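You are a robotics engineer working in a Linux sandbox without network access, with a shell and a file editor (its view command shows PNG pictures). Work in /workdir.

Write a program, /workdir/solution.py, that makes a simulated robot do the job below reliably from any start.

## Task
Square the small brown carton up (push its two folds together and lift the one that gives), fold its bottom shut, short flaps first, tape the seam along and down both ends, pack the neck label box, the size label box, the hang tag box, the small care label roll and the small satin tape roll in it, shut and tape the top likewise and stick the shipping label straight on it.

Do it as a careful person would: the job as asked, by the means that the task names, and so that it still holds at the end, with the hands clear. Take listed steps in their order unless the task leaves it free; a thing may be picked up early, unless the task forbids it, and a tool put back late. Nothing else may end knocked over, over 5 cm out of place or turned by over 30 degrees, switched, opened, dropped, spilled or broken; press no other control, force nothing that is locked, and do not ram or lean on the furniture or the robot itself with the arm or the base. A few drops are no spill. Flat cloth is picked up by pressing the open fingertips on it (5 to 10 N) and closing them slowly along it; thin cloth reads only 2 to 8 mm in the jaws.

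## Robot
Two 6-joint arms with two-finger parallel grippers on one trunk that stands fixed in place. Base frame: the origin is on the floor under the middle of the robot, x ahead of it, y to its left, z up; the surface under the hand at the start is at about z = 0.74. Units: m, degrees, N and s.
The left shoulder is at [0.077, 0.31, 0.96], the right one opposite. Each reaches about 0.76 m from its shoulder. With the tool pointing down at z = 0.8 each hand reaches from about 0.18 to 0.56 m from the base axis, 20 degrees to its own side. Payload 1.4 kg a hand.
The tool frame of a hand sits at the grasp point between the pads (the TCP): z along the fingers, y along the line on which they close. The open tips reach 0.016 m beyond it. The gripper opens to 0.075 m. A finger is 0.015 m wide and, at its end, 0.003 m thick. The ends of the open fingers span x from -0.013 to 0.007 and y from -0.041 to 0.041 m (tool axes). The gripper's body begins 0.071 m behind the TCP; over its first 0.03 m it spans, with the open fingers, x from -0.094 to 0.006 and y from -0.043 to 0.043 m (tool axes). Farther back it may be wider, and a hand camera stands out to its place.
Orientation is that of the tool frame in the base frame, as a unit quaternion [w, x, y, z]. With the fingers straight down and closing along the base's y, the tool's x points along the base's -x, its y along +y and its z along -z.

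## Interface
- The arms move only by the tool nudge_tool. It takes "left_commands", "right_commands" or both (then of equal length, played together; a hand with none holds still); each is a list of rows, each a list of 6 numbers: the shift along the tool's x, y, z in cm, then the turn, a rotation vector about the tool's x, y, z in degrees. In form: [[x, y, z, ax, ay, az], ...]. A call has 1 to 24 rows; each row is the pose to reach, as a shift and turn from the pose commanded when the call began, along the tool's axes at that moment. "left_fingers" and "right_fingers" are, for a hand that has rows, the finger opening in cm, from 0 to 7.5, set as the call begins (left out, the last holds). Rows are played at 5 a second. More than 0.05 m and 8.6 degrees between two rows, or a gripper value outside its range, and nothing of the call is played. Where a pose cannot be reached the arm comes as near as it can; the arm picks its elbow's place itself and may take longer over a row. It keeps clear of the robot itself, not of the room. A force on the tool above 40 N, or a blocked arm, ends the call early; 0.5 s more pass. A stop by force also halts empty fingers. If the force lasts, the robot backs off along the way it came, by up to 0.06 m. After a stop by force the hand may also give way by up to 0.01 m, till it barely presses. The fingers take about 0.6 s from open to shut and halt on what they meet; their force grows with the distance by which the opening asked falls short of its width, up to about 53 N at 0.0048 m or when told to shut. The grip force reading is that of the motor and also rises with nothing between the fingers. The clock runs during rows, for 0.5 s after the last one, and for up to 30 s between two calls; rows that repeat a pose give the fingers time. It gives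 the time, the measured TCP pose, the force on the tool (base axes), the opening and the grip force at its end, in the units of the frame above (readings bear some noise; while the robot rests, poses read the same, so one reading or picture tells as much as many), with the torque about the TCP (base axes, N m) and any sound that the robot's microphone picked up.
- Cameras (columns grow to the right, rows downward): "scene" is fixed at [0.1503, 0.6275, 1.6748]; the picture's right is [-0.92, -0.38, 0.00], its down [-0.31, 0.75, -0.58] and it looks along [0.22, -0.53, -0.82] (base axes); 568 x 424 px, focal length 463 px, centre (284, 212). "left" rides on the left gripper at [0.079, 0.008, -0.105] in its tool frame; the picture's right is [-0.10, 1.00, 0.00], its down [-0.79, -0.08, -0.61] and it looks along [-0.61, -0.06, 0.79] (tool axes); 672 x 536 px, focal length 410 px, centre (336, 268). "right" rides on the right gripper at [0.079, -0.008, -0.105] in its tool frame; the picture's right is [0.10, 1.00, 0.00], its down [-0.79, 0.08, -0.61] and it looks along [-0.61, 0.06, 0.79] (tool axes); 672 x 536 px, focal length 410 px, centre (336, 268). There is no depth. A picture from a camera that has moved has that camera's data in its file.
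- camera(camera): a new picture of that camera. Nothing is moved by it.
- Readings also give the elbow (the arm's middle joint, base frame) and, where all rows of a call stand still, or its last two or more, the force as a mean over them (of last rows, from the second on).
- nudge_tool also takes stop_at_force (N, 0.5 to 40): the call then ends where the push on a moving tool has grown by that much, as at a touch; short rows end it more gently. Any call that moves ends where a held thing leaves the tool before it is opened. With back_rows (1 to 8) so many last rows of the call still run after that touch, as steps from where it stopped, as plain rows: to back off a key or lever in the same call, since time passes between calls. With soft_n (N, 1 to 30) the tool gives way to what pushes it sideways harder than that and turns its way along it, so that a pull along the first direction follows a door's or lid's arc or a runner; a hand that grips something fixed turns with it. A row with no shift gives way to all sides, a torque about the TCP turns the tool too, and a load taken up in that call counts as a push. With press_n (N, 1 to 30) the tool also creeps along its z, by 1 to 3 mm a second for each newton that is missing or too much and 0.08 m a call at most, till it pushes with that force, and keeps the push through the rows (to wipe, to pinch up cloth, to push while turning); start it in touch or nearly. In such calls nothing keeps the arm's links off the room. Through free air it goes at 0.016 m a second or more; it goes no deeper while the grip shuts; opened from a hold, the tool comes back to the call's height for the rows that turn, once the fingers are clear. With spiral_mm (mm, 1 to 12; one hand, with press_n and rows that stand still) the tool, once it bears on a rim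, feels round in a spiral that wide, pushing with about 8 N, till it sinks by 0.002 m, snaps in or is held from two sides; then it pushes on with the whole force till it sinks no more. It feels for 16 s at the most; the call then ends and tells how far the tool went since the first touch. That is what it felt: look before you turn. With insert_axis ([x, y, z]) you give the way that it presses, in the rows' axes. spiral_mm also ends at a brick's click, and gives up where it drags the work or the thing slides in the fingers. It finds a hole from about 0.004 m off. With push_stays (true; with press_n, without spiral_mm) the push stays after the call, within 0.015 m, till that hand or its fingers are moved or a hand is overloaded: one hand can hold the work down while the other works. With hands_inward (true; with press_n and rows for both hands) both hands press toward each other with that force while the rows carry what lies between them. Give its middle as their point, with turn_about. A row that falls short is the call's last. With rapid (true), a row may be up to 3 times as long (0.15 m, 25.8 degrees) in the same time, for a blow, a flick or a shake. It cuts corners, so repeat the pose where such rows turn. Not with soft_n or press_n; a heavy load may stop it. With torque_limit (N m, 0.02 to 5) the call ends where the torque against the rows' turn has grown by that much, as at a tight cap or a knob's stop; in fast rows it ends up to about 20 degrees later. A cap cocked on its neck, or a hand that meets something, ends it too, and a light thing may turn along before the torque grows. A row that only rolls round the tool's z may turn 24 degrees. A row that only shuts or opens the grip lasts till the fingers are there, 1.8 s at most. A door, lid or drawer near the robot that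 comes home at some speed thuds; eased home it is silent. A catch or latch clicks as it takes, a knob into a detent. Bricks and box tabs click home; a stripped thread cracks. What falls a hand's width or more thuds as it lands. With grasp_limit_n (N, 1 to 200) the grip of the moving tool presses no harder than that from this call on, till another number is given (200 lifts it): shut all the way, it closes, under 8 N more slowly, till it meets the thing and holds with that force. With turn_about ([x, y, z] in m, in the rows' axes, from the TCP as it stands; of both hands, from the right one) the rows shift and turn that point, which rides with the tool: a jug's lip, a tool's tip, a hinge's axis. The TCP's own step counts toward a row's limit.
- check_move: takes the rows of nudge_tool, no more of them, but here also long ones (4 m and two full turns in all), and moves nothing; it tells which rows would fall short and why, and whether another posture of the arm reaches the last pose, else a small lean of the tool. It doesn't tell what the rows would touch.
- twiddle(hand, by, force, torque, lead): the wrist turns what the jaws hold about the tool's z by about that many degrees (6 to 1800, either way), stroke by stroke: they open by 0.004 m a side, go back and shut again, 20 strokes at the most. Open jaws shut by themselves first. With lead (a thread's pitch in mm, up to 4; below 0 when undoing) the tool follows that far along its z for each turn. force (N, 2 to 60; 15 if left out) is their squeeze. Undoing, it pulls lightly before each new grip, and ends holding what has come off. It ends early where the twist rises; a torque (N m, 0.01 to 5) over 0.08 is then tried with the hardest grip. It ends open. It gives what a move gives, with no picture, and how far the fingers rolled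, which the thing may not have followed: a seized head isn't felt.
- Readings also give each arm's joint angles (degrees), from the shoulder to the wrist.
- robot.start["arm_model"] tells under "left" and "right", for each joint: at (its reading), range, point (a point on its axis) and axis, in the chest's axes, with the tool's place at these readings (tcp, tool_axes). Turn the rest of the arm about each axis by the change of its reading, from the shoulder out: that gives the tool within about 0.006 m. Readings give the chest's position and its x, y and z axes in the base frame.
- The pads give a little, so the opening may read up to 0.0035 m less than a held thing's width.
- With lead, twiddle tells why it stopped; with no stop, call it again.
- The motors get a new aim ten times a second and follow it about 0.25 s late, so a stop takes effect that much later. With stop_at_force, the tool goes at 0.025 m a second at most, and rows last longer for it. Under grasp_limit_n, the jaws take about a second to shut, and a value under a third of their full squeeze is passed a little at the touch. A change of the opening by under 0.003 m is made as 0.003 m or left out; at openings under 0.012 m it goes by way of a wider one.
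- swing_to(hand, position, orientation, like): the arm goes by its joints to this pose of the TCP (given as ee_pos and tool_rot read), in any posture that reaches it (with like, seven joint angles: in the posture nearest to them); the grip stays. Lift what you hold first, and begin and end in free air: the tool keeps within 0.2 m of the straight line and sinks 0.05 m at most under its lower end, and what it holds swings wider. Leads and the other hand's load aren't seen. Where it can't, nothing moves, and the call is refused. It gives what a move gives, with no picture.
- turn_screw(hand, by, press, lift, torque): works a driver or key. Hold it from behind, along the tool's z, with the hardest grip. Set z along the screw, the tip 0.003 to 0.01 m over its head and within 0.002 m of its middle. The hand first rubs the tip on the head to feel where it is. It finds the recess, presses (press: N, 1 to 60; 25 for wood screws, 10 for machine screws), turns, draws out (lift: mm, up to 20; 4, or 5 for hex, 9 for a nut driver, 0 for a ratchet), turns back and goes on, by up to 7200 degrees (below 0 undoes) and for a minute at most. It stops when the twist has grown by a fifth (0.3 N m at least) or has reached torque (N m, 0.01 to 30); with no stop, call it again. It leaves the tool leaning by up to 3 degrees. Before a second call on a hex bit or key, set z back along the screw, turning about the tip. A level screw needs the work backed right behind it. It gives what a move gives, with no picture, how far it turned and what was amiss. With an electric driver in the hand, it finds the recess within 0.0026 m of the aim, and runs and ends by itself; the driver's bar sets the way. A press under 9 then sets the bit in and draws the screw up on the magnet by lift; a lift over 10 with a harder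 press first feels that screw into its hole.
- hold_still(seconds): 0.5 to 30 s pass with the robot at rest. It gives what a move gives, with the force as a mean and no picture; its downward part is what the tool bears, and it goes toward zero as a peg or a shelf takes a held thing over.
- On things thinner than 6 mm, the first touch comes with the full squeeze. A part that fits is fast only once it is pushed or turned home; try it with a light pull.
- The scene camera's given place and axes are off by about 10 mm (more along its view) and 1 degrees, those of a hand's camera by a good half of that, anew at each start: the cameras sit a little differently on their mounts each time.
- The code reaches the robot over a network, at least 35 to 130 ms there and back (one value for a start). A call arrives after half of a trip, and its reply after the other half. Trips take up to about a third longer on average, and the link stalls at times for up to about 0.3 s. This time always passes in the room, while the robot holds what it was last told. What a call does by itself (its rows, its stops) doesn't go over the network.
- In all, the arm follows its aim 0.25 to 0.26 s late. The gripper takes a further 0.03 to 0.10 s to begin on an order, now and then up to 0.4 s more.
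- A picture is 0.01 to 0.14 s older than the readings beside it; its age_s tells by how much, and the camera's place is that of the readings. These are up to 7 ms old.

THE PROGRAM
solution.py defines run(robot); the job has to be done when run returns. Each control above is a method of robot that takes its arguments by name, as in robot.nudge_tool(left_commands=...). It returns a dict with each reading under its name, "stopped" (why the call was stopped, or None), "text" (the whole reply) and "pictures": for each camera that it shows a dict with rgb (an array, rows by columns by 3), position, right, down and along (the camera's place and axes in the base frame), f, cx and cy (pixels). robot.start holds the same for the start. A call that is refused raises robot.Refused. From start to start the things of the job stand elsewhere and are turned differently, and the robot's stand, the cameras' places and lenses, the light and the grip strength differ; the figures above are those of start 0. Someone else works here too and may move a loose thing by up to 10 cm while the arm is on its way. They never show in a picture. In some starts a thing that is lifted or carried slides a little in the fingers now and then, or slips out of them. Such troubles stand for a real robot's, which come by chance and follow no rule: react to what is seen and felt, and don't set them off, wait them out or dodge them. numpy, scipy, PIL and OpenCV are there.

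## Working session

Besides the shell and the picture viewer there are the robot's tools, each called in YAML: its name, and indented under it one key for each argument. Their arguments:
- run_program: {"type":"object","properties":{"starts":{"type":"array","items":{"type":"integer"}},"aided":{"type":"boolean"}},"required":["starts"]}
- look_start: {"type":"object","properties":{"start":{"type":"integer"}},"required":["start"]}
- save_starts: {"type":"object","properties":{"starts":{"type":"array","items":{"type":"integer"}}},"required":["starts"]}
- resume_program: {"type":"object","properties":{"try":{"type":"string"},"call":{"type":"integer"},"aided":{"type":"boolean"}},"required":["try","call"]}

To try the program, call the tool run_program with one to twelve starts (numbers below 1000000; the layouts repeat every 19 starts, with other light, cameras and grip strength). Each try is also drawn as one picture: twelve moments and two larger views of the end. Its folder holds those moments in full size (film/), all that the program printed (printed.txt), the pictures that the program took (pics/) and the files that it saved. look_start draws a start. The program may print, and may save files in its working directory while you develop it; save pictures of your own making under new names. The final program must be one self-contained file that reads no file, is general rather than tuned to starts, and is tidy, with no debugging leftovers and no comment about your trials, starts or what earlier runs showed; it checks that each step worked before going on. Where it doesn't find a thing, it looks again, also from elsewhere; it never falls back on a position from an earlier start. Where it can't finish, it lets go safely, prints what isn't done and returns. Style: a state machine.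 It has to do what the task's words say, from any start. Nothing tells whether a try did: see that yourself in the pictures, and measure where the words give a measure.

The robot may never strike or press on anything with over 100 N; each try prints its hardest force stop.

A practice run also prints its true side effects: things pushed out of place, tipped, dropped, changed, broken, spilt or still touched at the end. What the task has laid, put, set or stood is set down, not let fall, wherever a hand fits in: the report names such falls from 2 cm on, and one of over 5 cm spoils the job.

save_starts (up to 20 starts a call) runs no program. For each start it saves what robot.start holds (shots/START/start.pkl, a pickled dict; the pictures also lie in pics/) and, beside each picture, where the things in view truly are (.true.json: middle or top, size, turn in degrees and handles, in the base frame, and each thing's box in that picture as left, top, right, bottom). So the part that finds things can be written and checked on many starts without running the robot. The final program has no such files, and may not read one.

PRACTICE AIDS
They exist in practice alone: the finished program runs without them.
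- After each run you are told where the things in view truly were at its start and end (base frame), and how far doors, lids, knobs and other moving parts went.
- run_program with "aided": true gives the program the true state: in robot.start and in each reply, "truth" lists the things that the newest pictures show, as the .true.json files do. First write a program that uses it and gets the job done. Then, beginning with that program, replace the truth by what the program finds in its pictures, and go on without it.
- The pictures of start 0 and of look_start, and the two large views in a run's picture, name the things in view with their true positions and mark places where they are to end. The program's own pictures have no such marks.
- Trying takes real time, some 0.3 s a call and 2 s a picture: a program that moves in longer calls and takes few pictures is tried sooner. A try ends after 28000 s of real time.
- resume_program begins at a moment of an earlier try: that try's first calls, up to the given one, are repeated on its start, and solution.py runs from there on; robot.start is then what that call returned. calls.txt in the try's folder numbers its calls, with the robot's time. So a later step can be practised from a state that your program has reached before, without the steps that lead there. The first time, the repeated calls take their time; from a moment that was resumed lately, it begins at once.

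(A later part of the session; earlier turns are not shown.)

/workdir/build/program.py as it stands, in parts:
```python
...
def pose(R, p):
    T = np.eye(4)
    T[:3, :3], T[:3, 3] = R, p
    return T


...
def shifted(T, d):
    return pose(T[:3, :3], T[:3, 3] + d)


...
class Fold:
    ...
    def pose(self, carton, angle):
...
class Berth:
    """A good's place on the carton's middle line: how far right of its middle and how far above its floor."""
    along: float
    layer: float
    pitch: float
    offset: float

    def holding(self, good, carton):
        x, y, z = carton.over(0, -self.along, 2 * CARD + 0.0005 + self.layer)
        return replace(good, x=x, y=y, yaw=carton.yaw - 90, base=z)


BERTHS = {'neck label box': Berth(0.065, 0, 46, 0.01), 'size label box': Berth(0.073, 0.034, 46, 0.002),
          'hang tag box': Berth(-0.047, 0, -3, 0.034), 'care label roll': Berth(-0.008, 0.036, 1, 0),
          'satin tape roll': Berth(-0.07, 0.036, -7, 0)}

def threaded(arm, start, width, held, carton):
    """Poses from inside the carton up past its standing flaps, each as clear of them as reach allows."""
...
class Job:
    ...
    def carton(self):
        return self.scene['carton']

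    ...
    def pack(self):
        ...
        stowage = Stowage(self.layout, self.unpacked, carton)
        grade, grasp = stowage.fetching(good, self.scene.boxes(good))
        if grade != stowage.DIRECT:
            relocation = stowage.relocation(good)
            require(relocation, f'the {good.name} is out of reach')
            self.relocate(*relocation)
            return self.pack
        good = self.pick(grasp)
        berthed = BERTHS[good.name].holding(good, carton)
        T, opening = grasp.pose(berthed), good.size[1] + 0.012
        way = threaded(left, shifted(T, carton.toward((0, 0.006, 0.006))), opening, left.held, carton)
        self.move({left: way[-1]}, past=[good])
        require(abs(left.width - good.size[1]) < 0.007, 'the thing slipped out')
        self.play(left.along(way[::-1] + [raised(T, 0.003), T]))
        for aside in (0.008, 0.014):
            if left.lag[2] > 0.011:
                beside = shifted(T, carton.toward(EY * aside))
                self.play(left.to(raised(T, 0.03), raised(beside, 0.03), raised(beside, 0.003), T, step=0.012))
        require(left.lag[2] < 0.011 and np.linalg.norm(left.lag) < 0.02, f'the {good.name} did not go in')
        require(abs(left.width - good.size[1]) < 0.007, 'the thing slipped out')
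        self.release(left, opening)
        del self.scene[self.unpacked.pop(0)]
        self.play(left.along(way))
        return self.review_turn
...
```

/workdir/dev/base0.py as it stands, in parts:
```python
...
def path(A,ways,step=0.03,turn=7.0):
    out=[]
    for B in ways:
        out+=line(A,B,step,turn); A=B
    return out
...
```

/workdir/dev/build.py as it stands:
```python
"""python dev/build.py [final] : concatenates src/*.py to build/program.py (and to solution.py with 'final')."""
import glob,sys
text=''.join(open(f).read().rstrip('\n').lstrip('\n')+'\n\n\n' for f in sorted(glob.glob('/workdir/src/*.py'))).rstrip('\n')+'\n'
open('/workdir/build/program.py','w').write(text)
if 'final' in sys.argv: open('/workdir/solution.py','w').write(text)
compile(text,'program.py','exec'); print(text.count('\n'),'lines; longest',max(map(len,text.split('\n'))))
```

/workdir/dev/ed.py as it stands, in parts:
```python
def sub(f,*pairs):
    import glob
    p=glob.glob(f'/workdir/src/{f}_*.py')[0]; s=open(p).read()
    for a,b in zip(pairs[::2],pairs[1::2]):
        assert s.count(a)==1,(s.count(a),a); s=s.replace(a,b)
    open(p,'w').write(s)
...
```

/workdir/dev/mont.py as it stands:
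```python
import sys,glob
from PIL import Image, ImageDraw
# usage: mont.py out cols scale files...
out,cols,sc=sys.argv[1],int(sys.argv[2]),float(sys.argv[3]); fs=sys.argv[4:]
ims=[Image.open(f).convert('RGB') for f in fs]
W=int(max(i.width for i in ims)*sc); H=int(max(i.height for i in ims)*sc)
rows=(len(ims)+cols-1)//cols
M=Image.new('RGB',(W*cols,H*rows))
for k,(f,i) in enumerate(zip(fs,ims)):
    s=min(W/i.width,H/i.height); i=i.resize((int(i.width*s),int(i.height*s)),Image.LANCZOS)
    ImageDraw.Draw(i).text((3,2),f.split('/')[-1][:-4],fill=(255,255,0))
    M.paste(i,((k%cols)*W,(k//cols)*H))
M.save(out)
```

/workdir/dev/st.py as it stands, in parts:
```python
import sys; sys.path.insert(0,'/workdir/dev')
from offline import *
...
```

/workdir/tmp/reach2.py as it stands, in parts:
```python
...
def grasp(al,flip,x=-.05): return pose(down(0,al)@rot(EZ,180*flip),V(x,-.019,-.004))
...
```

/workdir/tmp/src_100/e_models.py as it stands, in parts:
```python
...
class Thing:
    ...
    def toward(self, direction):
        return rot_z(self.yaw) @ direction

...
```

```bash
cd /workdir; cat > /tmp/e1.py <<'EOF'
import sys; sys.path.insert(0,'/workdir/dev')
from ed import *
sub('i','''    """A good's place on the carton's middle line: how far right of its middle and how far above its floor."""
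    along: float
    layer: float
    pitch: float
    offset: float
''','''    """A good's place on the carton's middle line: how far right of its middle and how far above its floor.

    The good is lowered by lead to the left of that place, clear of its neighbour, and then moved up to it.
    """
    along: float
    layer: float
    pitch: float
    offset: float
    lead: float = 0.006
''',
"""'care label roll': Berth(-0.008, 0.036, 1, 0),
          'satin tape roll': Berth(-0.07, 0.036, -7, 0)}""","""'care label roll': Berth(0.005, 0.036, 1, 0, 0.016),
          'satin tape roll': Berth(-0.064, 0.036, -7, 0, 0.008)}""")
sub('k','''        berthed = BERTHS[good.name].holding(good, carton)
        T, opening = grasp.pose(berthed), good.size[1] + 0.012
        way = threaded(left, shifted(T, carton.toward((0, 0.006, 0.006))), opening, left.held, carton)
''','''        berth = BERTHS[good.name]
        T, opening = grasp.pose(berth.holding(good, carton)), good.size[1] + 0.012
        way = threaded(left, shifted(T, carton.toward((0, berth.lead, 0.006))), opening, left.held, carton)
''','''        for aside in (0.008, 0.014):
''','''        for aside in (berth.lead + 0.002, berth.lead + 0.008):
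''')
EOF
python /tmp/e1.py; diff -r src tmp/src_100; cat runs/100_start127/printed.txt; ls runs/100_start127/pics | head -80 | tr '\n' ' '; cat dev/st.py; sed -n 195,228p src/e_models.py
```

```text
diff -r src/i_handling.py tmp/src_100/i_handling.py
255,258c255
<     """A good's place on the carton's middle line: how far right of its middle and how far above its floor.
< 
<     The good is lowered by lead to the left of that place, clear of its neighbour, and then moved up to it.
<     """
---
>     """A good's place on the carton's middle line: how far right of its middle and how far above its floor."""
263d259
<     lead: float = 0.006
271,272c267,268
<           'hang tag box': Berth(-0.047, 0, -3, 0.034), 'care label roll': Berth(0.005, 0.036, 1, 0, 0.016),
<           'satin tape roll': Berth(-0.064, 0.036, -7, 0, 0.008)}
---
>           'hang tag box': Berth(-0.047, 0, -3, 0.034), 'care label roll': Berth(-0.008, 0.036, 1, 0),
>           'satin tape roll': Berth(-0.07, 0.036, -7, 0)}
diff -r src/k_job.py tmp/src_100/k_job.py
595,597c595,597
<         berth = BERTHS[good.name]
<         T, opening = grasp.pose(berth.holding(good, carton)), good.size[1] + 0.012
<         way = threaded(left, shifted(T, carton.toward((0, berth.lead, 0.006))), opening, left.held, carton)
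---
>         berthed = BERTHS[good.name].holding(good, carton)
>         T, opening = grasp.pose(berthed), good.size[1] + 0.012
>         way = threaded(left, shifted(T, carton.toward((0, 0.006, 0.006))), opening, left.held, carton)
601c601
<         for aside in (berth.lead + 0.002, berth.lead + 0.008):
---
>         for aside in (0.008, 0.014):
survey: the care label roll was not found
pack: a move was stopped (stopped in row 5 (left hand): the held thing left the tool; the commanded pose is now the measured one)
fold_short_flaps: the left flap did not fold
fold_short_flaps: the left flap did not fold
The job is done.
000_left.json 000_left.png 000_right.json 000_right.png 000_scene.json 000_scene.png 005_left.json 005_left.png 007_left.json 007_left.png 008_right.json 008_right.png 011_left.json 011_left.png 012_right.json 012_right.png 014_left.json 014_left.png 015_right.json 015_right.png 019_left.json 019_left.png 021_left.json 021_left.png 024_left.json 024_left.png 026_left.json 026_left.png 029_left.json 029_left.png 031_left.json 031_left.png 034_left.json 034_left.png 036_left.json 036_left.png 039_left.json 039_left.png 043_right.json 043_right.png 045_right.json 045_right.png 048_right.json 048_right.png 050_right.json 050_right.png 053_right.json 053_right.png 055_right.json 055_right.png 058_right.json 058_right.png 060_right.json 060_right.png 062_right.json 062_right.png 065_left.json 065_left.png 067_left.json 067_left.png 070_right.json 070_right.png 072_left.json 072_left.png 075_left.json 075_left.png 077_right.json 077_right.png 080_left.json 080_left.png 082_right.json 082_right.png 086_right.json 086_right.png 088_right.json 088_right.png 090_right.json 090_right.png 093_left.json 093_left.png import sys; sys.path.insert(0,'/workdir/dev')
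from offline import *
import glob
def state(run,n):
    d=pickle.load(open(min(glob.glob(f'/workdir/runs/{run}*/st/{n:03d}.pkl'),key=len),'rb')); return d['job']
def views_of(job,keep):
    out=[]
    for name,q,w,other,lens,f,png in keep:
        v=View.__new__(View); v.arm=getattr(job,name); v.q,v.width,v.other,v.lens,v.focal=q,w,other,lens,f; v.rgb=cv2.imdecode(png,1); v.flags=classify(v.rgb); v.place(); out.append(v)
    return out
def look_of(run,k):
    thing,r,keep,sc,n=pickle.load(open(min(glob.glob(f'/workdir/runs/{run}*/ov/{k}.pkl'),key=len),'rb')); job=state(run,max(n,1))
    return thing,r,views_of(job,keep),Scene(sc),job
        if self.round:
            return [apply(self.frame, cylinder(0, 0, self.size[0] / 2, 0, self.size[2]))]
        return super().solids()

    def turns(self, point):
        return [self.yaw] if self.round and not self.edge else super().turns(point)

    def unknowns(self, spreads):
        return {key: spread for key, spread in spreads.items() if key != 'yaw' or self.edge or not self.round}

    def balls(self, tool):
        """Balls that cover it, in the frame of a tool that holds it."""
        points = apply(inverse(tool), lattice([(T, half - 0.012) for T, half in self.boxes()], 0.04))
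        return np.c_[points, np.full(len(points), 0.014)]


class PrintedRoll(Good):
    """A roll whose own colour is too like the table's; it is known by the mouth of its card core."""

    def turns(self, point):
        """On edge, it is the mouth toward the robot that shows."""
        return azimuth(point) + np.arange(-170, 0, 20) if self.edge else [self.yaw]

    def marks(self):
        return [apply(self.frame, cylinder(0, 0, 0.0222, self.size[2], self.size[2]))]


GOODS = tuple(kind(0, 0, 0, name=name, size=size, colour=colour, round=size[0] == size[1])
              for kind, name, size, colour in ((Good, 'neck label box', (0.09, 0.05, 0.034), Colour.GREEN),
                                               (Good, 'size label box', (0.075, 0.045, 0.03), Colour.YELLOW),
                                               (Good, 'hang tag box', (0.095, 0.052, 0.036), Colour.BLUE),
                                               (PrintedRoll, 'care label roll', (0.055, 0.055, 0.032), Colour.CARD),
                                               (Good, 'satin tape roll', (0.055, 0.055, 0.032), Colour.PINK)))
```

```bash
cd /workdir; cat src/f_vision.py; sed -n 1,110p src/g_fitting.py
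```

```text
# ------------------------------------------------------------------------------------------------ pictures

COLUMNS, ROWS, BODY_ROW = 672, 536, 390
FINGER = np.array([(x, y, z) for z, back, thick in ((17, -3, 3), (-20, -37, 12), (-50, -90, 28), (-66, -96, 28))
                   for x in (back, 6) for y in (0, thick)]) / 1000


def classify(rgb):
    """Colour flags for each pixel, from its tint and brightness against those of the blue table."""
    red, green, blue = np.log(cv2.GaussianBlur(rgb, (0, 0), 1.0).astype(np.float32) + 8).transpose(2, 0, 1)
    warm, leafy, light = red - blue + 0.3, green - (red + blue) / 2, (red + green + blue) / 3 - 4.9
    table = (np.abs(warm + 0.09) < 0.21) & (np.abs(leafy) < 0.1) & (light > -0.5)
    pale = warm + light / 4
    if table.mean() > 0.04:
        pale -= np.median(pale[table])
        warm, leafy, light = (a - np.clip(np.median(a[table]), -most, most)
                              for a, most in ((warm, 0.05), (leafy, 0.03), (light, 0.3)))
    grey, yellow = np.abs(leafy) < 0.08, (warm > 0.7) & (leafy > 0.3 * warm - 0.13)
    masks = {Colour.FLOOR: (leafy > 0.11) & (warm > leafy - 0.3) & (warm < 0.45),
             Colour.TABLE: grey & (warm > -0.28) & (warm < 0.19) & (light > -0.62),
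             Colour.CARD: (warm > 0.44) & (warm < 0.92) & (leafy > -0.08) & (leafy < 0.16),
             Colour.TAPE: (warm >= 0.92) & (leafy > -0.2) & ~yellow,
             Colour.RED: (warm > 0.8) & (leafy <= -0.2),
             Colour.PINK: (warm > 0.15) & (warm <= 0.8) & (leafy < -0.14),
             Colour.GREEN: (leafy > 0.3) & (warm < leafy - 0.3),
             Colour.YELLOW: yellow & (leafy > 0.16),
             Colour.BLUE: (warm < -0.36) & (leafy < -0.04),
             Colour.WHITE: grey & (pale > 0.17) & (warm <= 0.44) & (light > -0.2),
             Colour.DARK: grey & (warm > -0.2) & (warm <= 0.44) & (light <= -0.62)}
    masks[Colour.GREEN] = joined(masks[Colour.GREEN], masks[Colour.FLOOR])
    masks[Colour.FLOOR] &= ~masks[Colour.GREEN]
    return sum(mask * np.uint16(colour) for colour, mask in masks.items())


def joined(sure, doubtful):
    """A mask with the doubtful pixels, such as those of a sheen, that form one patch with a good deal of it."""
    labels = cv2.connectedComponents((sure | doubtful).astype(np.uint8))[1]
    counts = np.bincount(labels.ravel())
    return sure | (np.bincount(labels.ravel(), sure.ravel()) > 0.25 * counts)[labels]


def disc(radius):
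    return cv2.getStructuringElement(cv2.MORPH_ELLIPSE, (2 * radius + 1,) * 2)


def camera_pose(picture):
    return pose(axes(vec(*picture['along']), vec(*picture['right'])), picture['position'])


def project(camera, focal, points):
    """Pixels of points; the camera may be a stack of poses."""
    local = (points - camera[..., None, :3, 3]) @ camera[..., :3, :3]
    return local[..., :2] / np.maximum(local[..., 2:], 0.02) * focal + (COLUMNS / 2, ROWS / 2)


def silhouette(outlines, scale=1.0):
    """The mask that the hulls of some sets of pixels cover."""
    mask = np.zeros((round(ROWS * scale), round(COLUMNS * scale)), np.uint8)
    for pixels in outlines:
        points = np.clip((pixels + 0.5) * scale - 0.5, -4000, 4000) * 16
        cv2.fillConvexPoly(mask, cv2.convexHull(points.astype(np.int32)), 1, shift=4)
    return mask


def lookup(image, pixels):
    """The image at the given pixels, and zero outside it."""
    columns, rows = np.rint(pixels[..., 0]).astype(int), np.rint(pixels[..., 1]).astype(int)
    inside = (columns >= 0) & (columns < COLUMNS) & (rows >= 0) & (rows < ROWS)
    return image[rows * inside, columns * inside] * inside


def hand_mask(arm, width):
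    """The pixels that the hand's own fingers and body may cover."""
    fingers = [project(arm.lens @ arm.mount, arm.focal, (FINGER + EY * width / 2) * (1, side, 1)) for side in (1, -1)]
    mask = cv2.dilate(silhouette(fingers), disc(10 if arm.calibrated else 22))
    mask[BODY_ROW:] = 1
    return mask


class View:
    """A picture from a hand camera, with the postures of both arms when it was taken."""

    def __init__(self, picture, arm, other):
        self.arm, self.q, self.width = arm, arm.q, arm.width
        self.other = other.balls(other.q)
        self.rgb, self.focal = np.ascontiguousarray(picture['rgb']), picture['f']
        self.lens = inverse(arm.nominal(arm.q)) @ camera_pose(picture)
        self.flags = classify(self.rgb)
        self.place()

    def place(self):
        """Sets the camera's pose by the arm's calibration, and which pixels are clear of both arms."""
        self.camera = self.arm.tool(self.q) @ self.lens @ self.arm.mount
        centres, radii = self.other[0][0], self.other[1]
        ahead = unit(centres - self.camera[:3, 3]) @ self.camera[:3, 2] > 0.45
        balls = centres[ahead, None] + (radii[ahead, None, None] + 0.01) * SPHERE
        self.clear = (hand_mask(self.arm, self.width) | silhouette(self.pixels(balls))) == 0

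    def pixels(self, points):
        return project(self.camera, self.focal, points)

    def ground(self, pixels, height):
        """Where the rays through pixels meet a level plane."""
        pixels = np.asarray(pixels, float)
        rays = np.concatenate([(pixels - (COLUMNS / 2, ROWS / 2)) / self.focal, np.ones_like(pixels[..., :1])], -1)
        rays = rays @ self.camera[:3, :3].T
        return self.camera[:3, 3] + rays * (height - self.camera[2, 3]) / np.minimum(rays[..., 2:], -0.05)

    def has(self, colour):
        return ((self.flags & int(colour)) > 0) & self.clear

    def cover(self, solids, margin=0):
        mask = silhouette([self.pixels(solid) for solid in solids])
        return (cv2.dilate(mask, disc(margin)) if margin else mask) > 0

    def shows(self, points):
        return lookup(self.clear, self.pixels(points)).mean()

    def colours(self, points):
        """The colours of those of the points that it shows."""
        pixels = self.pixels(points)
        columns, rows = np.rint(pixels[lookup(self.clear, pixels)]).astype(int).T
        return cv2.blur(self.rgb, (3, 3))[rows, columns] + 8.0

    def blobs(self, mask, height):
        """The middle of each patch of a mask, as if it lay at that height, and its size in pixels."""
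        mask = cv2.morphologyEx(mask.astype(np.uint8), cv2.MORPH_OPEN, disc(1))
        _, _, stats, middles = cv2.connectedComponentsWithStats(mask)
        for size, middle in zip(stats[1:, 4], middles[1:]):
            point = self.ground(middle, height)
            if size > 40 and -0.15 < point[0] < 1.0 and abs(point[1]) < 0.8:
                yield point, size


def gun_shift(before, after):
    """By how many rows the tape gun has moved between two pictures from the hand that holds it."""
    colours = before.flags & int(Colour.RED | Colour.TAPE)
    return abs(max(range(-120, 121, 4), key=lambda rows: np.count_nonzero(np.roll(after.flags, rows, 0) & colours)))


def viewpoints(arm, points, distances, elevations, boxes, other):
    """Many postures from which the arm's camera looks at the points, and the share of them that each shows."""
    others, other_radii = other.true
    random, count = np.random.default_rng(2), 15000
    target = (points.min(0) + points.max(0)) / 2
    bearing, elevation = random.uniform(0, 360, count), random.uniform(*elevations, count)
    sight = np.column_stack([cos(bearing) * cos(elevation), sin(bearing) * cos(elevation), -sin(elevation)])
    side = unit(np.cross(sight, random.normal(size=(count, 3))))
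    aimed = np.stack([side, np.cross(sight, side), sight], 2)
    cameras = np.tile(np.eye(4), (count, 1, 1))
    cameras[:, :3, :3] = aimed @ turned(np.outer(random.uniform(-23, -8, count), EX))
    cameras[:, :3, 3] = target - sight * random.uniform(*distances, count)[:, None]
    Q, room = arm.postures(cameras @ inverse(arm.lens @ arm.mount))
    usual = (room > 5) & (np.abs(Q[:, 0] - 15) < 60) & (Q[:, 1] > -30)
    Q, cameras = Q[usual][:500], cameras[usual][:500]
    gaps = Body(arm, Q, OPEN).gaps(FIXTURES + boxes, other)
    free = (gaps.min(1) > 0.03) & (gaps[:, -1] > 0.04)
    Q, cameras = Q[free], cameras[free]
    shown = lookup(hand_mask(arm, OPEN) == 0, project(cameras, arm.focal, points))
    rays = points - cameras[:, None, :3, 3]
    for centre, radius in zip(others[0, ::3], other_radii[::3]):
        offsets = centre - cameras[:, None, :3, 3]
        t = np.clip((offsets * rays).sum(-1) / (rays ** 2).sum(-1), 0, 1)
        shown &= np.linalg.norm(offsets - t[..., None] * rays, axis=-1) > radius + 0.012
    return Q, cameras, shown.mean(1)


# -------------------------------------------------------------------------------- fitting models to pictures

def filled(mask):
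    """Each patch of a mask grown to its hull, so that print and labels on a thing count as part of it."""
    mask = cv2.morphologyEx(mask.astype(np.uint8), cv2.MORPH_OPEN, disc(1))
    for contour in cv2.findContours(cv2.dilate(mask, disc(2)), cv2.RETR_EXTERNAL, cv2.CHAIN_APPROX_SIMPLE)[0]:
        patch = cv2.drawContours(np.zeros_like(mask), [contour], 0, 1, -1) & mask
        cv2.fillConvexPoly(mask, cv2.convexHull(cv2.findNonZero(patch)), 1)
    return mask > 0


def closed(mask):
    """A mask with its holes and narrow gaps filled."""
    mask = cv2.morphologyEx(mask.astype(np.uint8), cv2.MORPH_CLOSE, disc(4))
    cv2.drawContours(mask, cv2.findContours(mask, cv2.RETR_EXTERNAL, cv2.CHAIN_APPROX_SIMPLE)[0], -1, 1, -1)
    return cv2.morphologyEx(mask, cv2.MORPH_OPEN, disc(2)) > 0


class Evidence:
    """What one picture says about a thing: 1 where it shows it, -1 where it does not, 0 where it cannot tell."""

    def __init__(self, view, thing, others=()):
        self.view = view
        hiding = [solid for other in others if not isinstance(other, thing.supports) for solid in other.solids()]
        unknown = ~view.clear | view.cover(hiding, 3)
        wanted = view.has(thing.colour) & ~unknown
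        if isinstance(thing, Label):
            wanted = closed(wanted)
        else:
            unknown |= view.has(Colour.DARK)
        if isinstance(thing, PrintedRoll):
            wanted &= ~filled(view.has(Colour.PINK))
        if isinstance(thing, (Good, Board)):
            wanted = filled(wanted)
        self.score = np.where(wanted, 1, np.where(unknown, 0, -1)).astype(np.int8)
        self.coarse = cv2.resize(self.score.astype(np.float32), None, fx=0.5, fy=0.5, interpolation=cv2.INTER_AREA)

    def amount(self, point, radius):
        """How many pixels show the colour near a point."""
        return (self.view.cover([point + radius * SPHERE]) & (self.score > 0)).sum()

    def overlap(self, solids):
        mask = silhouette([self.view.pixels(solid) for solid in solids], 0.5)
        return cv2.mean(self.coarse, mask)[0] * cv2.countNonZero(mask)

    def edges(self, solids, camera, reach):
        """Samples of the model's outline that the picture could show, and the nearest edge to each."""
        pixels = [project(camera, self.view.focal, solid) for solid in solids]
        flat, samples, first = np.vstack(pixels), [], 0
        for own in pixels:
            hull = cv2.convexHull(own.astype(np.float32), returnPoints=False).ravel() + first
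            for i, j in zip(hull, np.roll(hull, -1)):
                count = int(min(math.dist(flat[i], flat[j]), 900) / 6 + 0.7)
                samples += [(i, j, (k + 0.5) / count) for k in range(count)]
            first += len(own)
        i, j, t = np.reshape(samples, (-1, 3)).T
        i, j, t = i.astype(int), j.astype(int), t[:, None]
        way = flat[j] - flat[i]
        at, normal = flat[i] + way * t, unit(way[:, ::-1] * (1, -1))
        outer = lookup(silhouette(pixels), at[:, None] + normal[:, None] * vec(2, 4)[:, None]).max(1) == 0
        offsets = np.arange(-reach - 4, reach + 5)
        profile = lookup(self.score, at[:, None] + normal[:, None] * offsets[:, None]).astype(int)
        windows = np.lib.stride_tricks.sliding_window_view(profile, 9, axis=1)
        step = windows @ (0, 1, 1, 1, 0, -1, -1, -1, -1)
        best = np.argmax(np.where(step >= 5, step - 0.2 * np.abs(offsets[4:-4]), -99), axis=1)
        found = outer & (step.max(1) >= 5)
        testable = outer & (found | np.all(profile[:, reach:reach + 9:4] != 0, axis=1))
        near = at[found] + normal[found] * offsets[4:-4][best[found], None]
        return Edges(i[found], j[found], t[found], normal[found], self.sharpened(near, normal[found]), testable.sum())

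    def sharpened(self, pixels, normals):
        """Moves each point along its normal to where the colour is halfway between inside and outside."""
        if not len(pixels):
            return pixels
        places = (pixels[:, None] + normals[:, None] * np.linspace(-3.5, 3.5, 15)[:, None]).astype(np.float32)
        colours = cv2.remap(self.view.rgb, places[..., 0], places[..., 1], cv2.INTER_LINEAR).astype(float)
        colours -= 0.8 * colours.mean(2, keepdims=True)
        inside, outside = colours[:, :3].mean(1, keepdims=True), colours[:, -3:].mean(1, keepdims=True)
        share = ((colours - outside) * (inside - outside)).sum(2) / (((inside - outside) ** 2).sum(2) + 1)
        return pixels + normals * (np.clip(share, 0, 1).sum(1, keepdims=True) / 2 - 3.75)


@dataclass
class Edges:
    """Edge points of a picture, each tied to a place between two corners of the model."""
    first: np.ndarray
    second: np.ndarray
    share: np.ndarray
    normals: np.ndarray
    pixels: np.ndarray
    testable: int

    def misses(self, corner_pixels):
        a, b = corner_pixels[self.first], corner_pixels[self.second]
        return ((a + (b - a) * self.share - self.pixels) * self.normals).sum(1)


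STAGES = ((18, 7.0), (9, 3.5), (5, 2.0), (3, 1.2))


def adjust(misses, x, scale):
    """Robust least squares for unknowns whose prior is zero with unit spread; also what the data tell of them."""
    for _ in range(3):
        r = misses(x)
        J = np.column_stack([(misses(x + 1e-3 * e) - r) / 1e-3 for e in np.eye(len(x))])
        weights = 1 / ((1 + (r / scale) ** 2) * scale) ** 2
        information = J.T @ (J * weights[:, None])
        x = x - np.linalg.solve(information + np.eye(len(x)), J.T @ (weights * r) + x)
```

```bash
cd /workdir; cat runs/100_start127/pics/011_left.json; echo; head -c 1500 runs/100_start127/calls.txt; ls runs/100_start127; python dev/build.py; (time python dev/dry3.py 0 6 -q) 2>&1 | tail -30
```

```text
{"position": [0.3407, 0.1517, 1.1692], "right": [0.4903, -0.8698, -0.0549], "down": [-0.8406, -0.4554, -0.2934], "along": [0.2302, 0.19, -0.9544], "f": 410.2, "cx": 336.0, "cy": 268.0, "age_s": 0.029}
1 0.8 s swing_to
2 1.6 s swing_to
3 6.7 s nudge_tool
4 6.8 s camera
5 7.9 s hold_still
6 7.9 s camera
7 8.0 s camera
8 11.8 s nudge_tool
9 11.9 s camera
10 12.0 s camera
11 14.6 s nudge_tool
12 14.7 s camera
13 14.8 s camera
14 18.6 s nudge_tool
15 21.2 s nudge_tool
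16 21.3 s camera
17 22.4 s hold_still
18 22.5 s camera
19 24.7 s nudge_tool
20 24.7 s camera
21 28.5 s nudge_tool
22 28.6 s camera
23 30.8 s nudge_tool
24 30.9 s camera
25 35.3 s nudge_tool
26 35.4 s camera
27 39.0 s nudge_tool
28 39.0 s camera
29 42.7 s nudge_tool
30 42.7 s camera
31 47.0 s nudge_tool
32 47.0 s camera
33 51.6 s nudge_tool
34 54.9 s nudge_tool
35 55.0 s camera
36 57.4 s nudge_tool
37 57.5 s camera
38 61.1 s nudge_tool
39 61.1 s camera
40 63.1 s nudge_tool
41 63.2 s camera
42 68.0 s nudge_tool
43 68.1 s camera
44 71.5 s nudge_tool
45 71.5 s camera
46 74.6 s nudge_tool
47 74.6 s camera
48 77.7 s nudge_tool
49 77.8 s camera
50 78.9 s hold_still
51 79.0 s camera
52 86.3 s nudge_tool
53 86.4 s camera
54 89.4 s nudge_tool
55 89.5 s camera
56 92.2 s nudge_tool
57 92.3 s camera
58 96.4 s nudge_tool
59 96.5 s camera
60 99.3 s nudge_tool
61 99.5 s camera
62 101.8 s nudge_tool
63 101.9 s camera
64 104.7 s nudge_tool
65 104.7 s camera
66 107.4 s nudge_tool
67 107.5 s camera
68 112.9 s nudge_tool
69 114.1 s nudge_tool
70 114.2 s camera
71 116.1 s nudge_tool
72 116.2 s camera
73 117.2 s hold_still
74 117.3 s camera
75 121.1 s nudge_tool
76 121.1 s camera
77 123.9 s nudge_tool
78 123.9 s camera
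79 126.0 s nudge_calls.txt
film
film.png
pics
printed.txt
solution.py
3033 lines; longest 120
0 blank [ 0.42  0.01 -3.  ] bottom [ 0.41  0.   43.  ] spit [0.39 0.01 0.  ] top [ 0.43 -0.02 43.  ] gun [  0.551  -0.57  -13.878] -> [ 0.5   -0.55  46.396]
0 time 855 calls 367 pics 97 done 6
6 blank [  0.42   0.17 -11.  ] bottom [ 0.41  0.   43.  ] spit [0.35 0.01 0.  ] top [ 0.43  0.   43.  ] gun [ 0.331 -0.423 -7.496] -> [ 0.325 -0.475 42.56 ]
6 time 832 calls 360 pics 89 done 6

real	1m20.648s
user	1m19.489s
sys	0m1.266s
```

```bash
cd /workdir; cat dev/harness.py; cat dev/stub.py; cat dev/offline.py
```

```text
"""solution.py stub: harness.run(robot, resume=('061_start11', 23), until='tape', most=4). Logs to log.txt, overlays ov/, states st/."""
import sys,os,pickle,time,shutil,traceback,builtins; sys.path.insert(0,'/workdir/build'); sys.path.insert(0,'/workdir/dev')
import program as P
from program import *
from offline import overlay,classes
np.set_printoptions(suppress=True,precision=1,linewidth=250)
def mm(v): return '('+','.join(f'{1000*x:.0f}' for x in v)+')'
def short(t):
    if t is None: return 'None'
    s=f'{t.name} {mm((t.x,t.y))} {t.yaw:.1f}'
    if getattr(t,'edge',0): s+=f' EDGE{t.edge}'
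    if isinstance(t,Carton): s+=f' {t.stance} w{t.wall:.0f} n{t.near:.0f} f{t.far:.0f} r{t.right:.0f} l{t.left:.0f}'
    return s
class Spy:
    def __init__(s,robot):
        s.robot,s.Refused,s.start=robot,robot.Refused,robot.start; s.calls=0; s.t=robot.start['time_s']; s.truth={}; s.last=robot.start; s.pics=0
        s.to_world=np.eye(4); s.f=open('log.txt','w',buffering=1)
    def log(s,*a): print(f'{s.calls:3d} {s.t:5.0f}',*a,file=s.f)
    def __getattr__(s,name):
        def call(**k):
            try: r=getattr(s.robot,name)(**k)
            except s.Refused as e: s.log('REFUSED',name,str(e)[:300]); raise
            s.calls+=1; s.pics+=name=='camera'; s.t=r.get('time_s',s.t); s.truth={t['name']:t for t in r.get('truth',[])}
            if name!='camera': s.last=r
            for l in r.get('text','').split('\n'):
                if any(w in l for w in ('heard','leant','out of reach','stopped','short')) and not l.startswith('truth'): s.log('  TEXT',l[:240])
            return r
        return call
    def true(s,thing):
        "truth minus estimate, world frame"
        T=next((v for n,v in s.truth.items() if n.endswith(thing.name) and 'centre' in v),None)
        if T is None: return ''
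        c=apply(s.to_world,vec(*T['centre'])); yaw=T['yaw']+azimuth(s.to_world[:3,0])
        if isinstance(thing,Carton):
            mine=min(thing.panels()[0][[0,2]],key=lambda p:math.dist(p,c)); out=f'err {mm(c-mine)} {wrap(yaw+90-thing.yaw,180):.0f} tilt {T["tilt"]}'
            for n,v in s.truth.items():
                if 'carton' in n and 'now' in v and (n.endswith('left wall') or ('flap' in n and ('top' in n)==(thing.stance=='upright'))): out+=f' {n.split()[3][0] if "flap" in n else "W"}{v["now"]:.0f}'
            return out
        return f'err {mm(c[:2]-thing.place[:2])} z{1000*c[2]:.0f} {wrap(yaw-thing.yaw+90*isinstance(thing,Label),thing.period):.0f} tilt {T.get("tilt")}'
def run(robot,resume=None,until=None,most=5,edit=None,count=999,drops=None,stop_on=()):
    spy=Spy(robot); os.makedirs('ov',exist_ok=True); os.makedirs('st',exist_ok=True); shutil.copy('/workdir/build/program.py','program.txt')
    n=0
    if resume:
        n=resume[1]; d=pickle.load(open(f'/workdir/runs/{resume[0]}/st/{n:03d}.pkl','rb')); job=d['job']
        spy.calls,spy.to_world=d['calls'],d['to_world']; job.rig.robot=spy; job.state=getattr(job,d['state']); job.rig.read(robot.start)
        if n and 'table' not in job.scene: job.rig.table=job.layout.table=job.scene.note(Table(*pickle.load(open('/workdir/tmp/tables.pkl','rb'))[int(resume[0].split('start')[1])%19]))
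        job.fallen=getattr(job,'fallen',None)
        if edit: edit(job)
    else: job=Job(spy)
    def where(): return '/'.join(f.name for f in traceback.extract_stack()[:-2] if f.filename.endswith('program.py') and f.name not in('step','play','move'))+':'+str([f.lineno for f in traceback.extract_stack() if f.filename.endswith('program.py') and f.name==(job.state.__name__)][:1])
    play=Rig.play
    rnd=np.random.default_rng(int(os.getcwd().split('start')[-1].split('_')[0])+int(os.getcwd().split('/')[-1][:3])*1000); dropped=collections.Counter()
    def drop(rig,m):
        "practice only: lets the held thing go on the way, to try the recovery"
        arm=m[0].arm
        if drops and 'tip' in drops and len(m)==1 and arm.held is not None and arm in job.taken and 'travel' in where() and isinstance(job.taken[arm][0],Good) and not dropped[job.taken[arm][0].name] and dropped['tip']<drops['tip']:
            thing,T0=job.taken[arm]; dropped[thing.name]+=1; w0=arm.width; kinds=[1,2] if not thing.round else [1]; kind=int(rnd.choice(kinds)); opts=[]
            G=inverse(thing.frame)@T0
            for k in (kind,1):
              for ang in (65,-65,55,-55):
                for yaw in (0,25,-25,50,-50):
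                    F=thing.frame.copy(); F[:3,:3]=rot_z(yaw)@F[:3,:3]@rot(EX if k==1 else EY,ang); pts=apply(F@inverse(thing.frame),np.vstack(thing.solids())); F[:2,3]+=thing.place[:2]-pts.mean(0)[:2]; F[2,3]+=TABLE+0.012-pts[:,2].min()
                    if Reach(arm,[F@G,raised(F@G,0.05)],w0+0.02,gap=0.004).ease(job.scene.boxes(thing)+FIXTURES[:1])>0.3: opts.append(F@G)
            if opts:
                dropped['tip']+=1; T=opts[0]
                play(rig,arm.to(raised(T,0.05),T)); play(rig,arm.stay(4,grip=min(OPEN,w0+0.02)),grasp_limit_n=200)
                play(rig,arm.to(shifted(T,-T[:3,2]*0.04+EZ*0.03))); play(rig,arm.stay(4,grip=0.0))
                spy.camera(camera='scene'); R=next((v for n,v in spy.truth.items() if n.endswith(thing.name)),None)
                spy.log('DROP',thing.name,kind,'->',R and (mm(R['centre']),R['yaw'],R.get('tilt')))
                raise Setback('a move was stopped (practice tip)')
        if not drops or len(m)>1 or arm.held is None or arm not in job.taken: return
        w=where(); thing=job.taken[arm][0]; kind='gun' if isinstance(thing,Gun) else 'good'
        if kind not in drops or 'travel' not in w or len(m[0].rows)<4: return
        chance,count,high=drops[kind]
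        if dropped[kind]>=count or rnd.random()>chance: return
        rows=m[0].rows; low=[(apply(arm.tool(q),arm.held[:,:3])[:,2]-arm.held[:,3]).min()-TABLE for q in rows]
        ks=[k for k in range(1,len(rows)-1) if low[k]<high]
        if not ks: return
        k=int(rnd.choice(ks)); dropped[kind]+=1; w0=arm.width
        play(rig,Motion(arm,rows[:k],[ZERO])); play(rig,Motion(arm,rows[k:k+2],[ZERO],min(OPEN,w0+0.02)),grasp_limit_n=200); arm.load=None
        play(rig,arm.stay(4,grip=0.0))
        for a in rig.arms: rig.synchronise(a)
        spy.camera(camera='scene'); T=next((v for n,v in spy.truth.items() if n.endswith(thing.name)),None)
        spy.log('DROP',thing.name,w[-40:],f'row {k}/{len(rows)} low {low[k]:.3f} at',mm(arm.actual[:3,3]),'->',T and (mm(T['centre']),T['yaw'],T.get('tilt')))
        raise Setback('a move was stopped (practice drop)')
    def logged(rig,*m,**o):
        try: drop(rig,m); play(rig,*m,**o)
        finally:
            w=where(); free='travel' in w; c=job.scene.get('carton')
            if job.state.__name__ in DETAIL and not free: show(job,w[-22:],*(x.arm for x in m))
            else: spy.log(' ',w,*(f'{x.arm.name[0].upper()} lag{mm(x.arm.lag)}'+('' if free else f' F{np.round(spy.last[x.arm.name+"_wrist_force"]).astype(int).tolist()} w{1000*x.arm.width:.1f}') for x in m),'|',spy.true(c) if c else '')
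    Rig.play=logged
    seen=[0]
    def shown(kind,thing,views,r):
        spy.log('   ',kind,f'q{r[1]:.2f}',short(r[0]),'|',spy.true(r[0]),f'[ov{seen[0]}]')
        vs=sorted(views,key=lambda v:-(v.cover(r[0].marks())&v.clear).sum())[:2]
        if vs: cv2.imwrite(f'ov/{seen[0]}.jpg',np.hstack([overlay(v,[r[0]]) for v in vs])[:420,:,::-1])
        if len(views)<5:
            keep=[(v.arm.name,v.q,v.width,v.other,v.lens,v.focal,cv2.imencode('.png',v.rgb)[1]) for v in views]
            pickle.dump((thing,r,keep,dict(job.scene),n),open(f'ov/{seen[0]}.pkl','wb'))
        seen[0]+=1; return r
    fit0,find0,share0=P.fit,P.find,Eyes.taped
    P.fit=lambda t,v,s,o=(): shown('fit',t,v,fit0(t,v,s,o))
    P.find=lambda t,v,s,o: shown('find',t,v,find0(t,v,s,o))
    def share(*a):
        r=share0(*a); spy.log('    share',r,'pic',spy.pics); return r
    Eyes.taped=share
    shift0=P.gun_shift
    def shift(a,b):
        r=shift0(a,b); spy.log('    gun_shift',r,'pic',spy.pics); return r
    P.gun_shift=shift
    look0=Eyes.look
    def look(*a,**k):
        r=look0(*a,**k)
        if job.state.__name__ in DETAIL: scene_pic(job)
        return r
    Eyes.look=look
    cal=P.calibrate
    def calibrate(arms,views,carton):
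        pickle.dump([(v.arm.name,v.q,v.width,v.other,v.lens,v.focal,cv2.imencode('.png',v.rgb)[1]) for v in views],open('survey.pkl','wb'))
        c=cal(arms,views,carton); T=spy.truth.get('small brown carton')
        if T: spy.to_world=pose(rot_z(c.yaw),(c.x,c.y,0))@inverse(pose(rot_z(T['yaw']+90),(*T['centre'][:2],0)))
        spy.log('calibrated',short(c),T and (T['centre'],T['yaw']),*(a.offset for a in arms)); return c
    P.calibrate=calibrate
    said=[]
    P.print=lambda *a: (spy.log('PRINT',*a),said.append(a[0]),builtins.print(f'{spy.t:.0f}',*a))
    base=sum(job.setbacks.values())
    try:
        while job.state:
            name=job.state.__name__; fallen=job.fallen; state,job.state,job.rig.robot=job.state,None,None
            pickle.dump(dict(job=job,state=name,calls=spy.calls,to_world=spy.to_world),open(f'st/{n:03d}.pkl','wb')); job.state,job.rig.robot=state,spy
            spy.log(f'STATE {n} {name}'+' (recover)'*bool(fallen))
            if (name==until and not fallen) or sum(job.setbacks.values())-base>=most or count==0 or any(w in t for w in stop_on for t in said): break
            job.step(); n+=1; count-=1
            if name=='survey' and job.layout:
                L=job.layout; spy.log('LAYOUT',*(short(t)[7:24] for t in (L.blank,L.bottom,L.spit,L.top)),short(L.parked)); pickle.dump((job.scene,L.table),open('scene.pkl','wb'))
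    except Exception: spy.log(traceback.format_exc()); print(traceback.format_exc(limit=-2))
    print('end',n,job.state and job.state.__name__,len(job.done)); return job
def show(job,tag,*arms):
    "truth of carton parts in the frame of the scene's carton"
    spy=job.rig.robot; c=job.carton; I=inverse(c.frame)@spy.to_world; out=[]
    for n,v in sorted(spy.truth.items()):
        k=n.replace('small brown carton','').split()
        if 'carton' not in n or 'inside' in n: continue
        if not k or k==['back','wall']: out.append(('F' if not k else 'B')+mm(apply(I,vec(*v['centre'])))+(f'y{wrap(v["yaw"]+azimuth(I[:3,0])+90,180):.0f}' if not k else ''))
        if 'now' in v and (k==['left','wall'] or 'flap' in k) and abs(v['now'])>1.5: out.append(f'{k[0][0]}{k[1][0]}{v["now"]:.0f}')
    spy.log('SHOW',tag,*out,*(a.name[0].upper()+mm(rot_z(-c.yaw)@a.lag)+'ff'+nn(rot_z(-c.yaw)@a.push[:3])+'+'+nn(rot_z(-c.yaw)@residual(a)) for a in arms))
def nn(v): return '('+','.join(f'{x:.1f}' for x in v)+')'
DETAIL=set()
def residual(arm):
    "extra force at the fingertips that the joint errors show"
    T=arm.goal; p=apply(T,vec(-.008,0,.008)); J=np.column_stack([(apply(arm.tool(arm.aim+.01*e),vec(-.008,0,.008))-p)/rad(.01) for e in np.eye(6)])
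    w=1/STIFFNESS; return np.linalg.lstsq(J.T*w[:,None],rad(arm.aim-arm.q),rcond=None)[0]
def scene_pic(job): job.rig.robot.camera(camera='scene')
def gunshow(job,tag):
    "true roller centre in the carton's frame (across, along, over the lid) and the gun's true axis"
    spy=job.rig.robot; scene_pic(job); g=spy.truth.get('red tape gun'); c=job.carton; I=inverse(c.frame)@spy.to_world
    exp=inverse(c.frame)@job.right.actual@inverse(TAPING_GRIP)
    if not g: spy.log('GUN',tag,'unseen',job.rig.sounds); return
    m,h=apply(I,vec(*g['centre'])),apply(I,vec(*g['handles'][0]))
    H=vec(-.0935,-.019,0); d=m-h; ang=math.atan2(-d[1],-d[2])-math.atan2(.019,.0935)
    R=np.column_stack([(0,-math.sin(ang),-math.cos(ang)),(0,-math.cos(ang),math.sin(ang)),-EX])
    spy.log('GUN',tag,'centre',mm(m-EZ*LID),'read',mm(exp[:3,3]-EZ*LID),'lean %.1f'%deg(ang),'dx',mm(d[:1]),'roller',mm(m+R@ROLLER-EZ*LID),'read',mm(apply(exp,ROLLER)-EZ*LID),g['yaw'],g['tilt'],'res',nn(rot_z(-c.yaw)@residual(job.right)),job.rig.sounds,spy.true(c))
import sys; sys.path.insert(0,'/workdir/dev')
import harness
def run(robot): harness.run(robot, most=10)
import sys,pickle,time; sys.path.insert(0,'/workdir/build')
import program
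from program import *
np.set_printoptions(suppress=True,precision=2,linewidth=220)
def load(run):
    data,truth,start=pickle.load(open(f'/workdir/runs/{run}/views.pkl','rb'))
    class R: pass
    R.start=start; rig=Rig(R); views=[]
    for h,p,ql,qr,w in data:
        rig.left.q,rig.right.q=ql,qr; arm=getattr(rig,h); arm.width=w; views.append(View(p,arm,rig.other(arm)))
    return rig,views,truth
PAL={Colour.FLOOR:(0,90,0),Colour.TABLE:(90,120,170),Colour.CARD:(150,100,40),Colour.TAPE:(255,140,0),Colour.RED:(255,0,0),Colour.PINK:(255,120,220),Colour.GREEN:(0,220,0),Colour.YELLOW:(255,255,0),Colour.BLUE:(0,0,255),Colour.WHITE:(255,255,255),Colour.DARK:(40,40,40)}
def classes(v):
    im=np.full_like(v.rgb,(0,90,80))
    for c,col in PAL.items(): im[(v.flags&int(c))>0]=col
    im[~v.clear]//=3; return im
def overlay(v,things,im=None):
    im=(v.rgb if im is None else im).copy()
    for t in things:
        for s in t.marks():
            cv2.polylines(im,[cv2.convexHull((np.clip(v.pixels(s),-3000,3000)*16).astype(np.int32))],True,(255,0,255),1,cv2.LINE_AA,4)
    cv2.drawContours(im,cv2.findContours(v.clear.astype('u1'),cv2.RETR_LIST,cv2.CHAIN_APPROX_SIMPLE)[0],-1,(255,255,0),1)
    return im
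def sheet(ims,cols=3,scale=.75,out='/workdir/tmp/m.png'):
    ims=[cv2.resize(i[:420],None,fx=scale,fy=scale,interpolation=cv2.INTER_AREA) for i in ims]; ims+=[ims[0]*0]*(-len(ims)%cols)
    cv2.imwrite(out,np.vstack([np.hstack(ims[i:i+cols]) for i in range(0,len(ims),cols)])[...,::-1])
def rough(views):
    p,area=max((b for v in views for b in v.blobs(v.has(Colour.CARD),TABLE)),key=lambda b:b[1])
    ev=[Evidence(v,Carton(0,0,0)) for v in views]
    return max((search(Carton(*(p+rot_z(y)@EY*.075)[:2],y),ev,dict(x=.04,y=.04,yaw=15)) for y in (-50,-25,0,25,50)),key=lambda r:r[1])[0]
def calibrated(k):
    rig,views,truth=load(f'060_start{k}'); arms,c=pickle.load(open(f'/workdir/tmp/cal{k}.pkl','rb'))
    for a,b in zip(rig.arms,arms): a.offset,a.base,a.mount,a.calibrated=b.offset,b.base,b.mount,True
    for v in views: v.place()
    return rig,views,truth,c
```

```bash
cd /workdir
cat > solution.py <<'EOF'
import sys; sys.path.insert(0,'/workdir/dev')
import harness
def run(robot): harness.run(robot, most=1, count=1)
EOF
```

```text
(no output)
```

run_program:
  starts: [127]
  aided: true

```text
start 127: the program ran to its end; ended at 92 s after 64 calls; force stops 0; side effects: none; picture: runs/101_start127/film.png
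truly, at the start (base frame, m): small brown carton middle [0.483, 0.027, 0.742], turned -122.0 degrees; neck label box middle [0.485, 0.262, 0.757], turned 143.0 degrees; small brown carton inside top [0.445, 0.051, 0.818], turned -122.0 degrees; size label box middle [0.506, 0.418, 0.755], turned 114.0 degrees; hang tag box middle [0.628, 0.238, 0.758], turned 171.0 degrees; small care label roll middle [0.674, 0.095, 0.756], turned -109.0 degrees; small satin tape roll middle [0.366, 0.339, 0.756], turned 92.0 degrees; shipping label middle [0.698, -0.251, 0.815], turned -104.0 degrees; small brown carton back bottom flap middle [0.328, -0.054, 0.751], turned to 0.0 degrees (shut 90.0, open 0.0); small brown carton right bottom flap middle [0.313, -0.085, 0.744], turned to -0.0 degrees (shut 90.0, open 0.0); small brown carton back wall middle [0.404, -0.1, 0.751], turned to 178.0 degrees (shut 90.0, open 0.0); small brown carton left bottom flap middle [0.429, 0.102, 0.748], turned to 0.0 degrees (shut 90.0, open 0.0); small brown carton right wall middle [0.385, -0.13, 0.744], turned to 2.0 degrees (shut 90.0, open 0.0); small brown carton front bottom flap middle [0.407, 0.074, 0.742], turned to 0.0 degrees (shut 90.0, open 0.0); small brown carton back top flap middle [0.479, -0.147, 0.751], turned to 0.0 degrees (shut 90.0, open 0.0); small brown carton right top flap middle [0.457, -0.175, 0.744], turned to -0.0 degrees (shut 90.0, open 0.0)
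truly, at the end (base frame, m): small brown carton middle [0.483, 0.027, 0.742], turned -122.0 degrees; neck label box middle [0.485, 0.262, 0.757], turned 143.0 degrees; small brown carton inside top [0.445, 0.051, 0.818], turned -122.0 degrees; size label box middle [0.506, 0.418, 0.755], turned 114.0 degrees; hang tag box middle [0.628, 0.238, 0.758], turned 171.0 degrees; small care label roll middle [0.674, 0.095, 0.756], turned -109.0 degrees; small satin tape roll middle [0.366, 0.339, 0.756], turned 92.0 degrees; shipping label middle [0.698, -0.251, 0.815], turned -104.0 degrees; small brown carton right bottom flap middle [0.313, -0.085, 0.744], turned to -0.0 degrees (shut 90.0, open 0.0); small brown carton right wall middle [0.385, -0.13, 0.744], turned to 2.0 degrees (shut 90.0, open 0.0); small brown carton back bottom flap middle [0.328, -0.054, 0.751], turned to 0.0 degrees (shut 90.0, open 0.0); small brown carton back wall middle [0.404, -0.1, 0.751], turned to 178.0 degrees (shut 90.0, open 0.0); small brown carton right top flap middle [0.457, -0.175, 0.744], turned to -0.0 degrees (shut 90.0, open 0.0); small brown carton back top flap middle [0.479, -0.147, 0.751], turned to 0.0 degrees (shut 90.0, open 0.0); small brown carton left bottom flap middle [0.429, 0.102, 0.748], turned to 0.0 degrees (shut 90.0, open 0.0); small brown carton front bottom flap middle [0.407, 0.074, 0.742], turned to 0.0 degrees (shut 90.0, open 0.0)
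truly, parts that move: small brown carton back bottom flap turns from 90 (shut) to 0 (open) degrees: 0 at the start, 0 to 0 on the way, 0 at the end; small brown carton right bottom flap turns from 90 (shut) to 0 (open) degrees: -0 at the start, -0 to -0 on the way, -0 at the end; small brown carton back wall turns from 90 (shut) to 0 (open) degrees: 178 at the start, 178 to 178 on the way, 178 at the end; small brown carton left bottom flap turns from 90 (shut) to 0 (open) degrees: 0 at the start, 0 to 0 on the way, 0 at the end; small brown carton right wall turns from 90 (shut) to 0 (open) degrees: 2 at the start, 2 to 2 on the way, 2 at the end; small brown carton front bottom flap turns from 90 (shut) to 0 (open) degrees: 0 at the start, 0 to 0 on the way, 0 at the end; small brown carton back top flap turns from 90 (shut) to 0 (open) degrees: 0 at the start, 0 to 0 on the way, 0 at the end; small brown carton right top flap turns from 90 (shut) to 0 (open) degrees: -0 at the start, -0 to -0 on the way, -0 at the end
end 1 clear_space 0
```

```bash
cd /workdir; grep -v "lag" runs/101_start127/log.txt | cut -c1-200; python dev/mont.py tmp/m.png 3 0.7 runs/100_start127/pics/0{11_left,15_right,62_right,65_left,67_left,70_right}.png
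```

```text
  0     0 STATE 0 survey
 62    84 calibrated carton (492,26) -32.1 lying w2 n0 f0 r0 l0 None [-0.1 -0.1 -0.1 -1.5 -1.3 -2.9] [ 0.2  0.9 -0.4 -2.8  1.   3.3]
 62    84     find q0.58 board (768,77) 4.9 |  [ov0]
 62    84     find q0.86 tape gun (585,-458) 12.3 |  [ov1]
 62    84     find q0.83 shipping label (708,-254) -14.0 | err (-10,3) z815 -0 tilt 0 [ov2]
 62    84     find q0.81 neck label box (495,264) -36.7 | err (-10,-2) z757 -0 tilt 0 [ov3]
 62    84     find q0.73 size label box (519,418) -66.6 | err (-13,-0) z755 1 tilt 0 [ov4]
 64    92     find q0.88 size label box (519,419) -66.2 | err (-13,-1) z755 0 tilt 0 [ov5]
 64    92     find q0.82 hang tag box (639,238) -9.1 | err (-11,0) z758 0 tilt 0 [ov6]
 64    92     find q0.91 satin tape roll (377,341) 0.0 | err (-11,-2) z756 -88 tilt 0 [ov7]
 64    92     find q0.86 care label roll (685,94) 0.0 | err (-11,1) z756 71 tilt 0 [ov8]
 64    92 LAYOUT (440,10) -3.0 lyi (410,0) 43.0 inve (410,10) 0.0 inve (430,-20) 43.0 up tape gun (525,-475) 55.4
 64    92 STATE 1 clear_space
```

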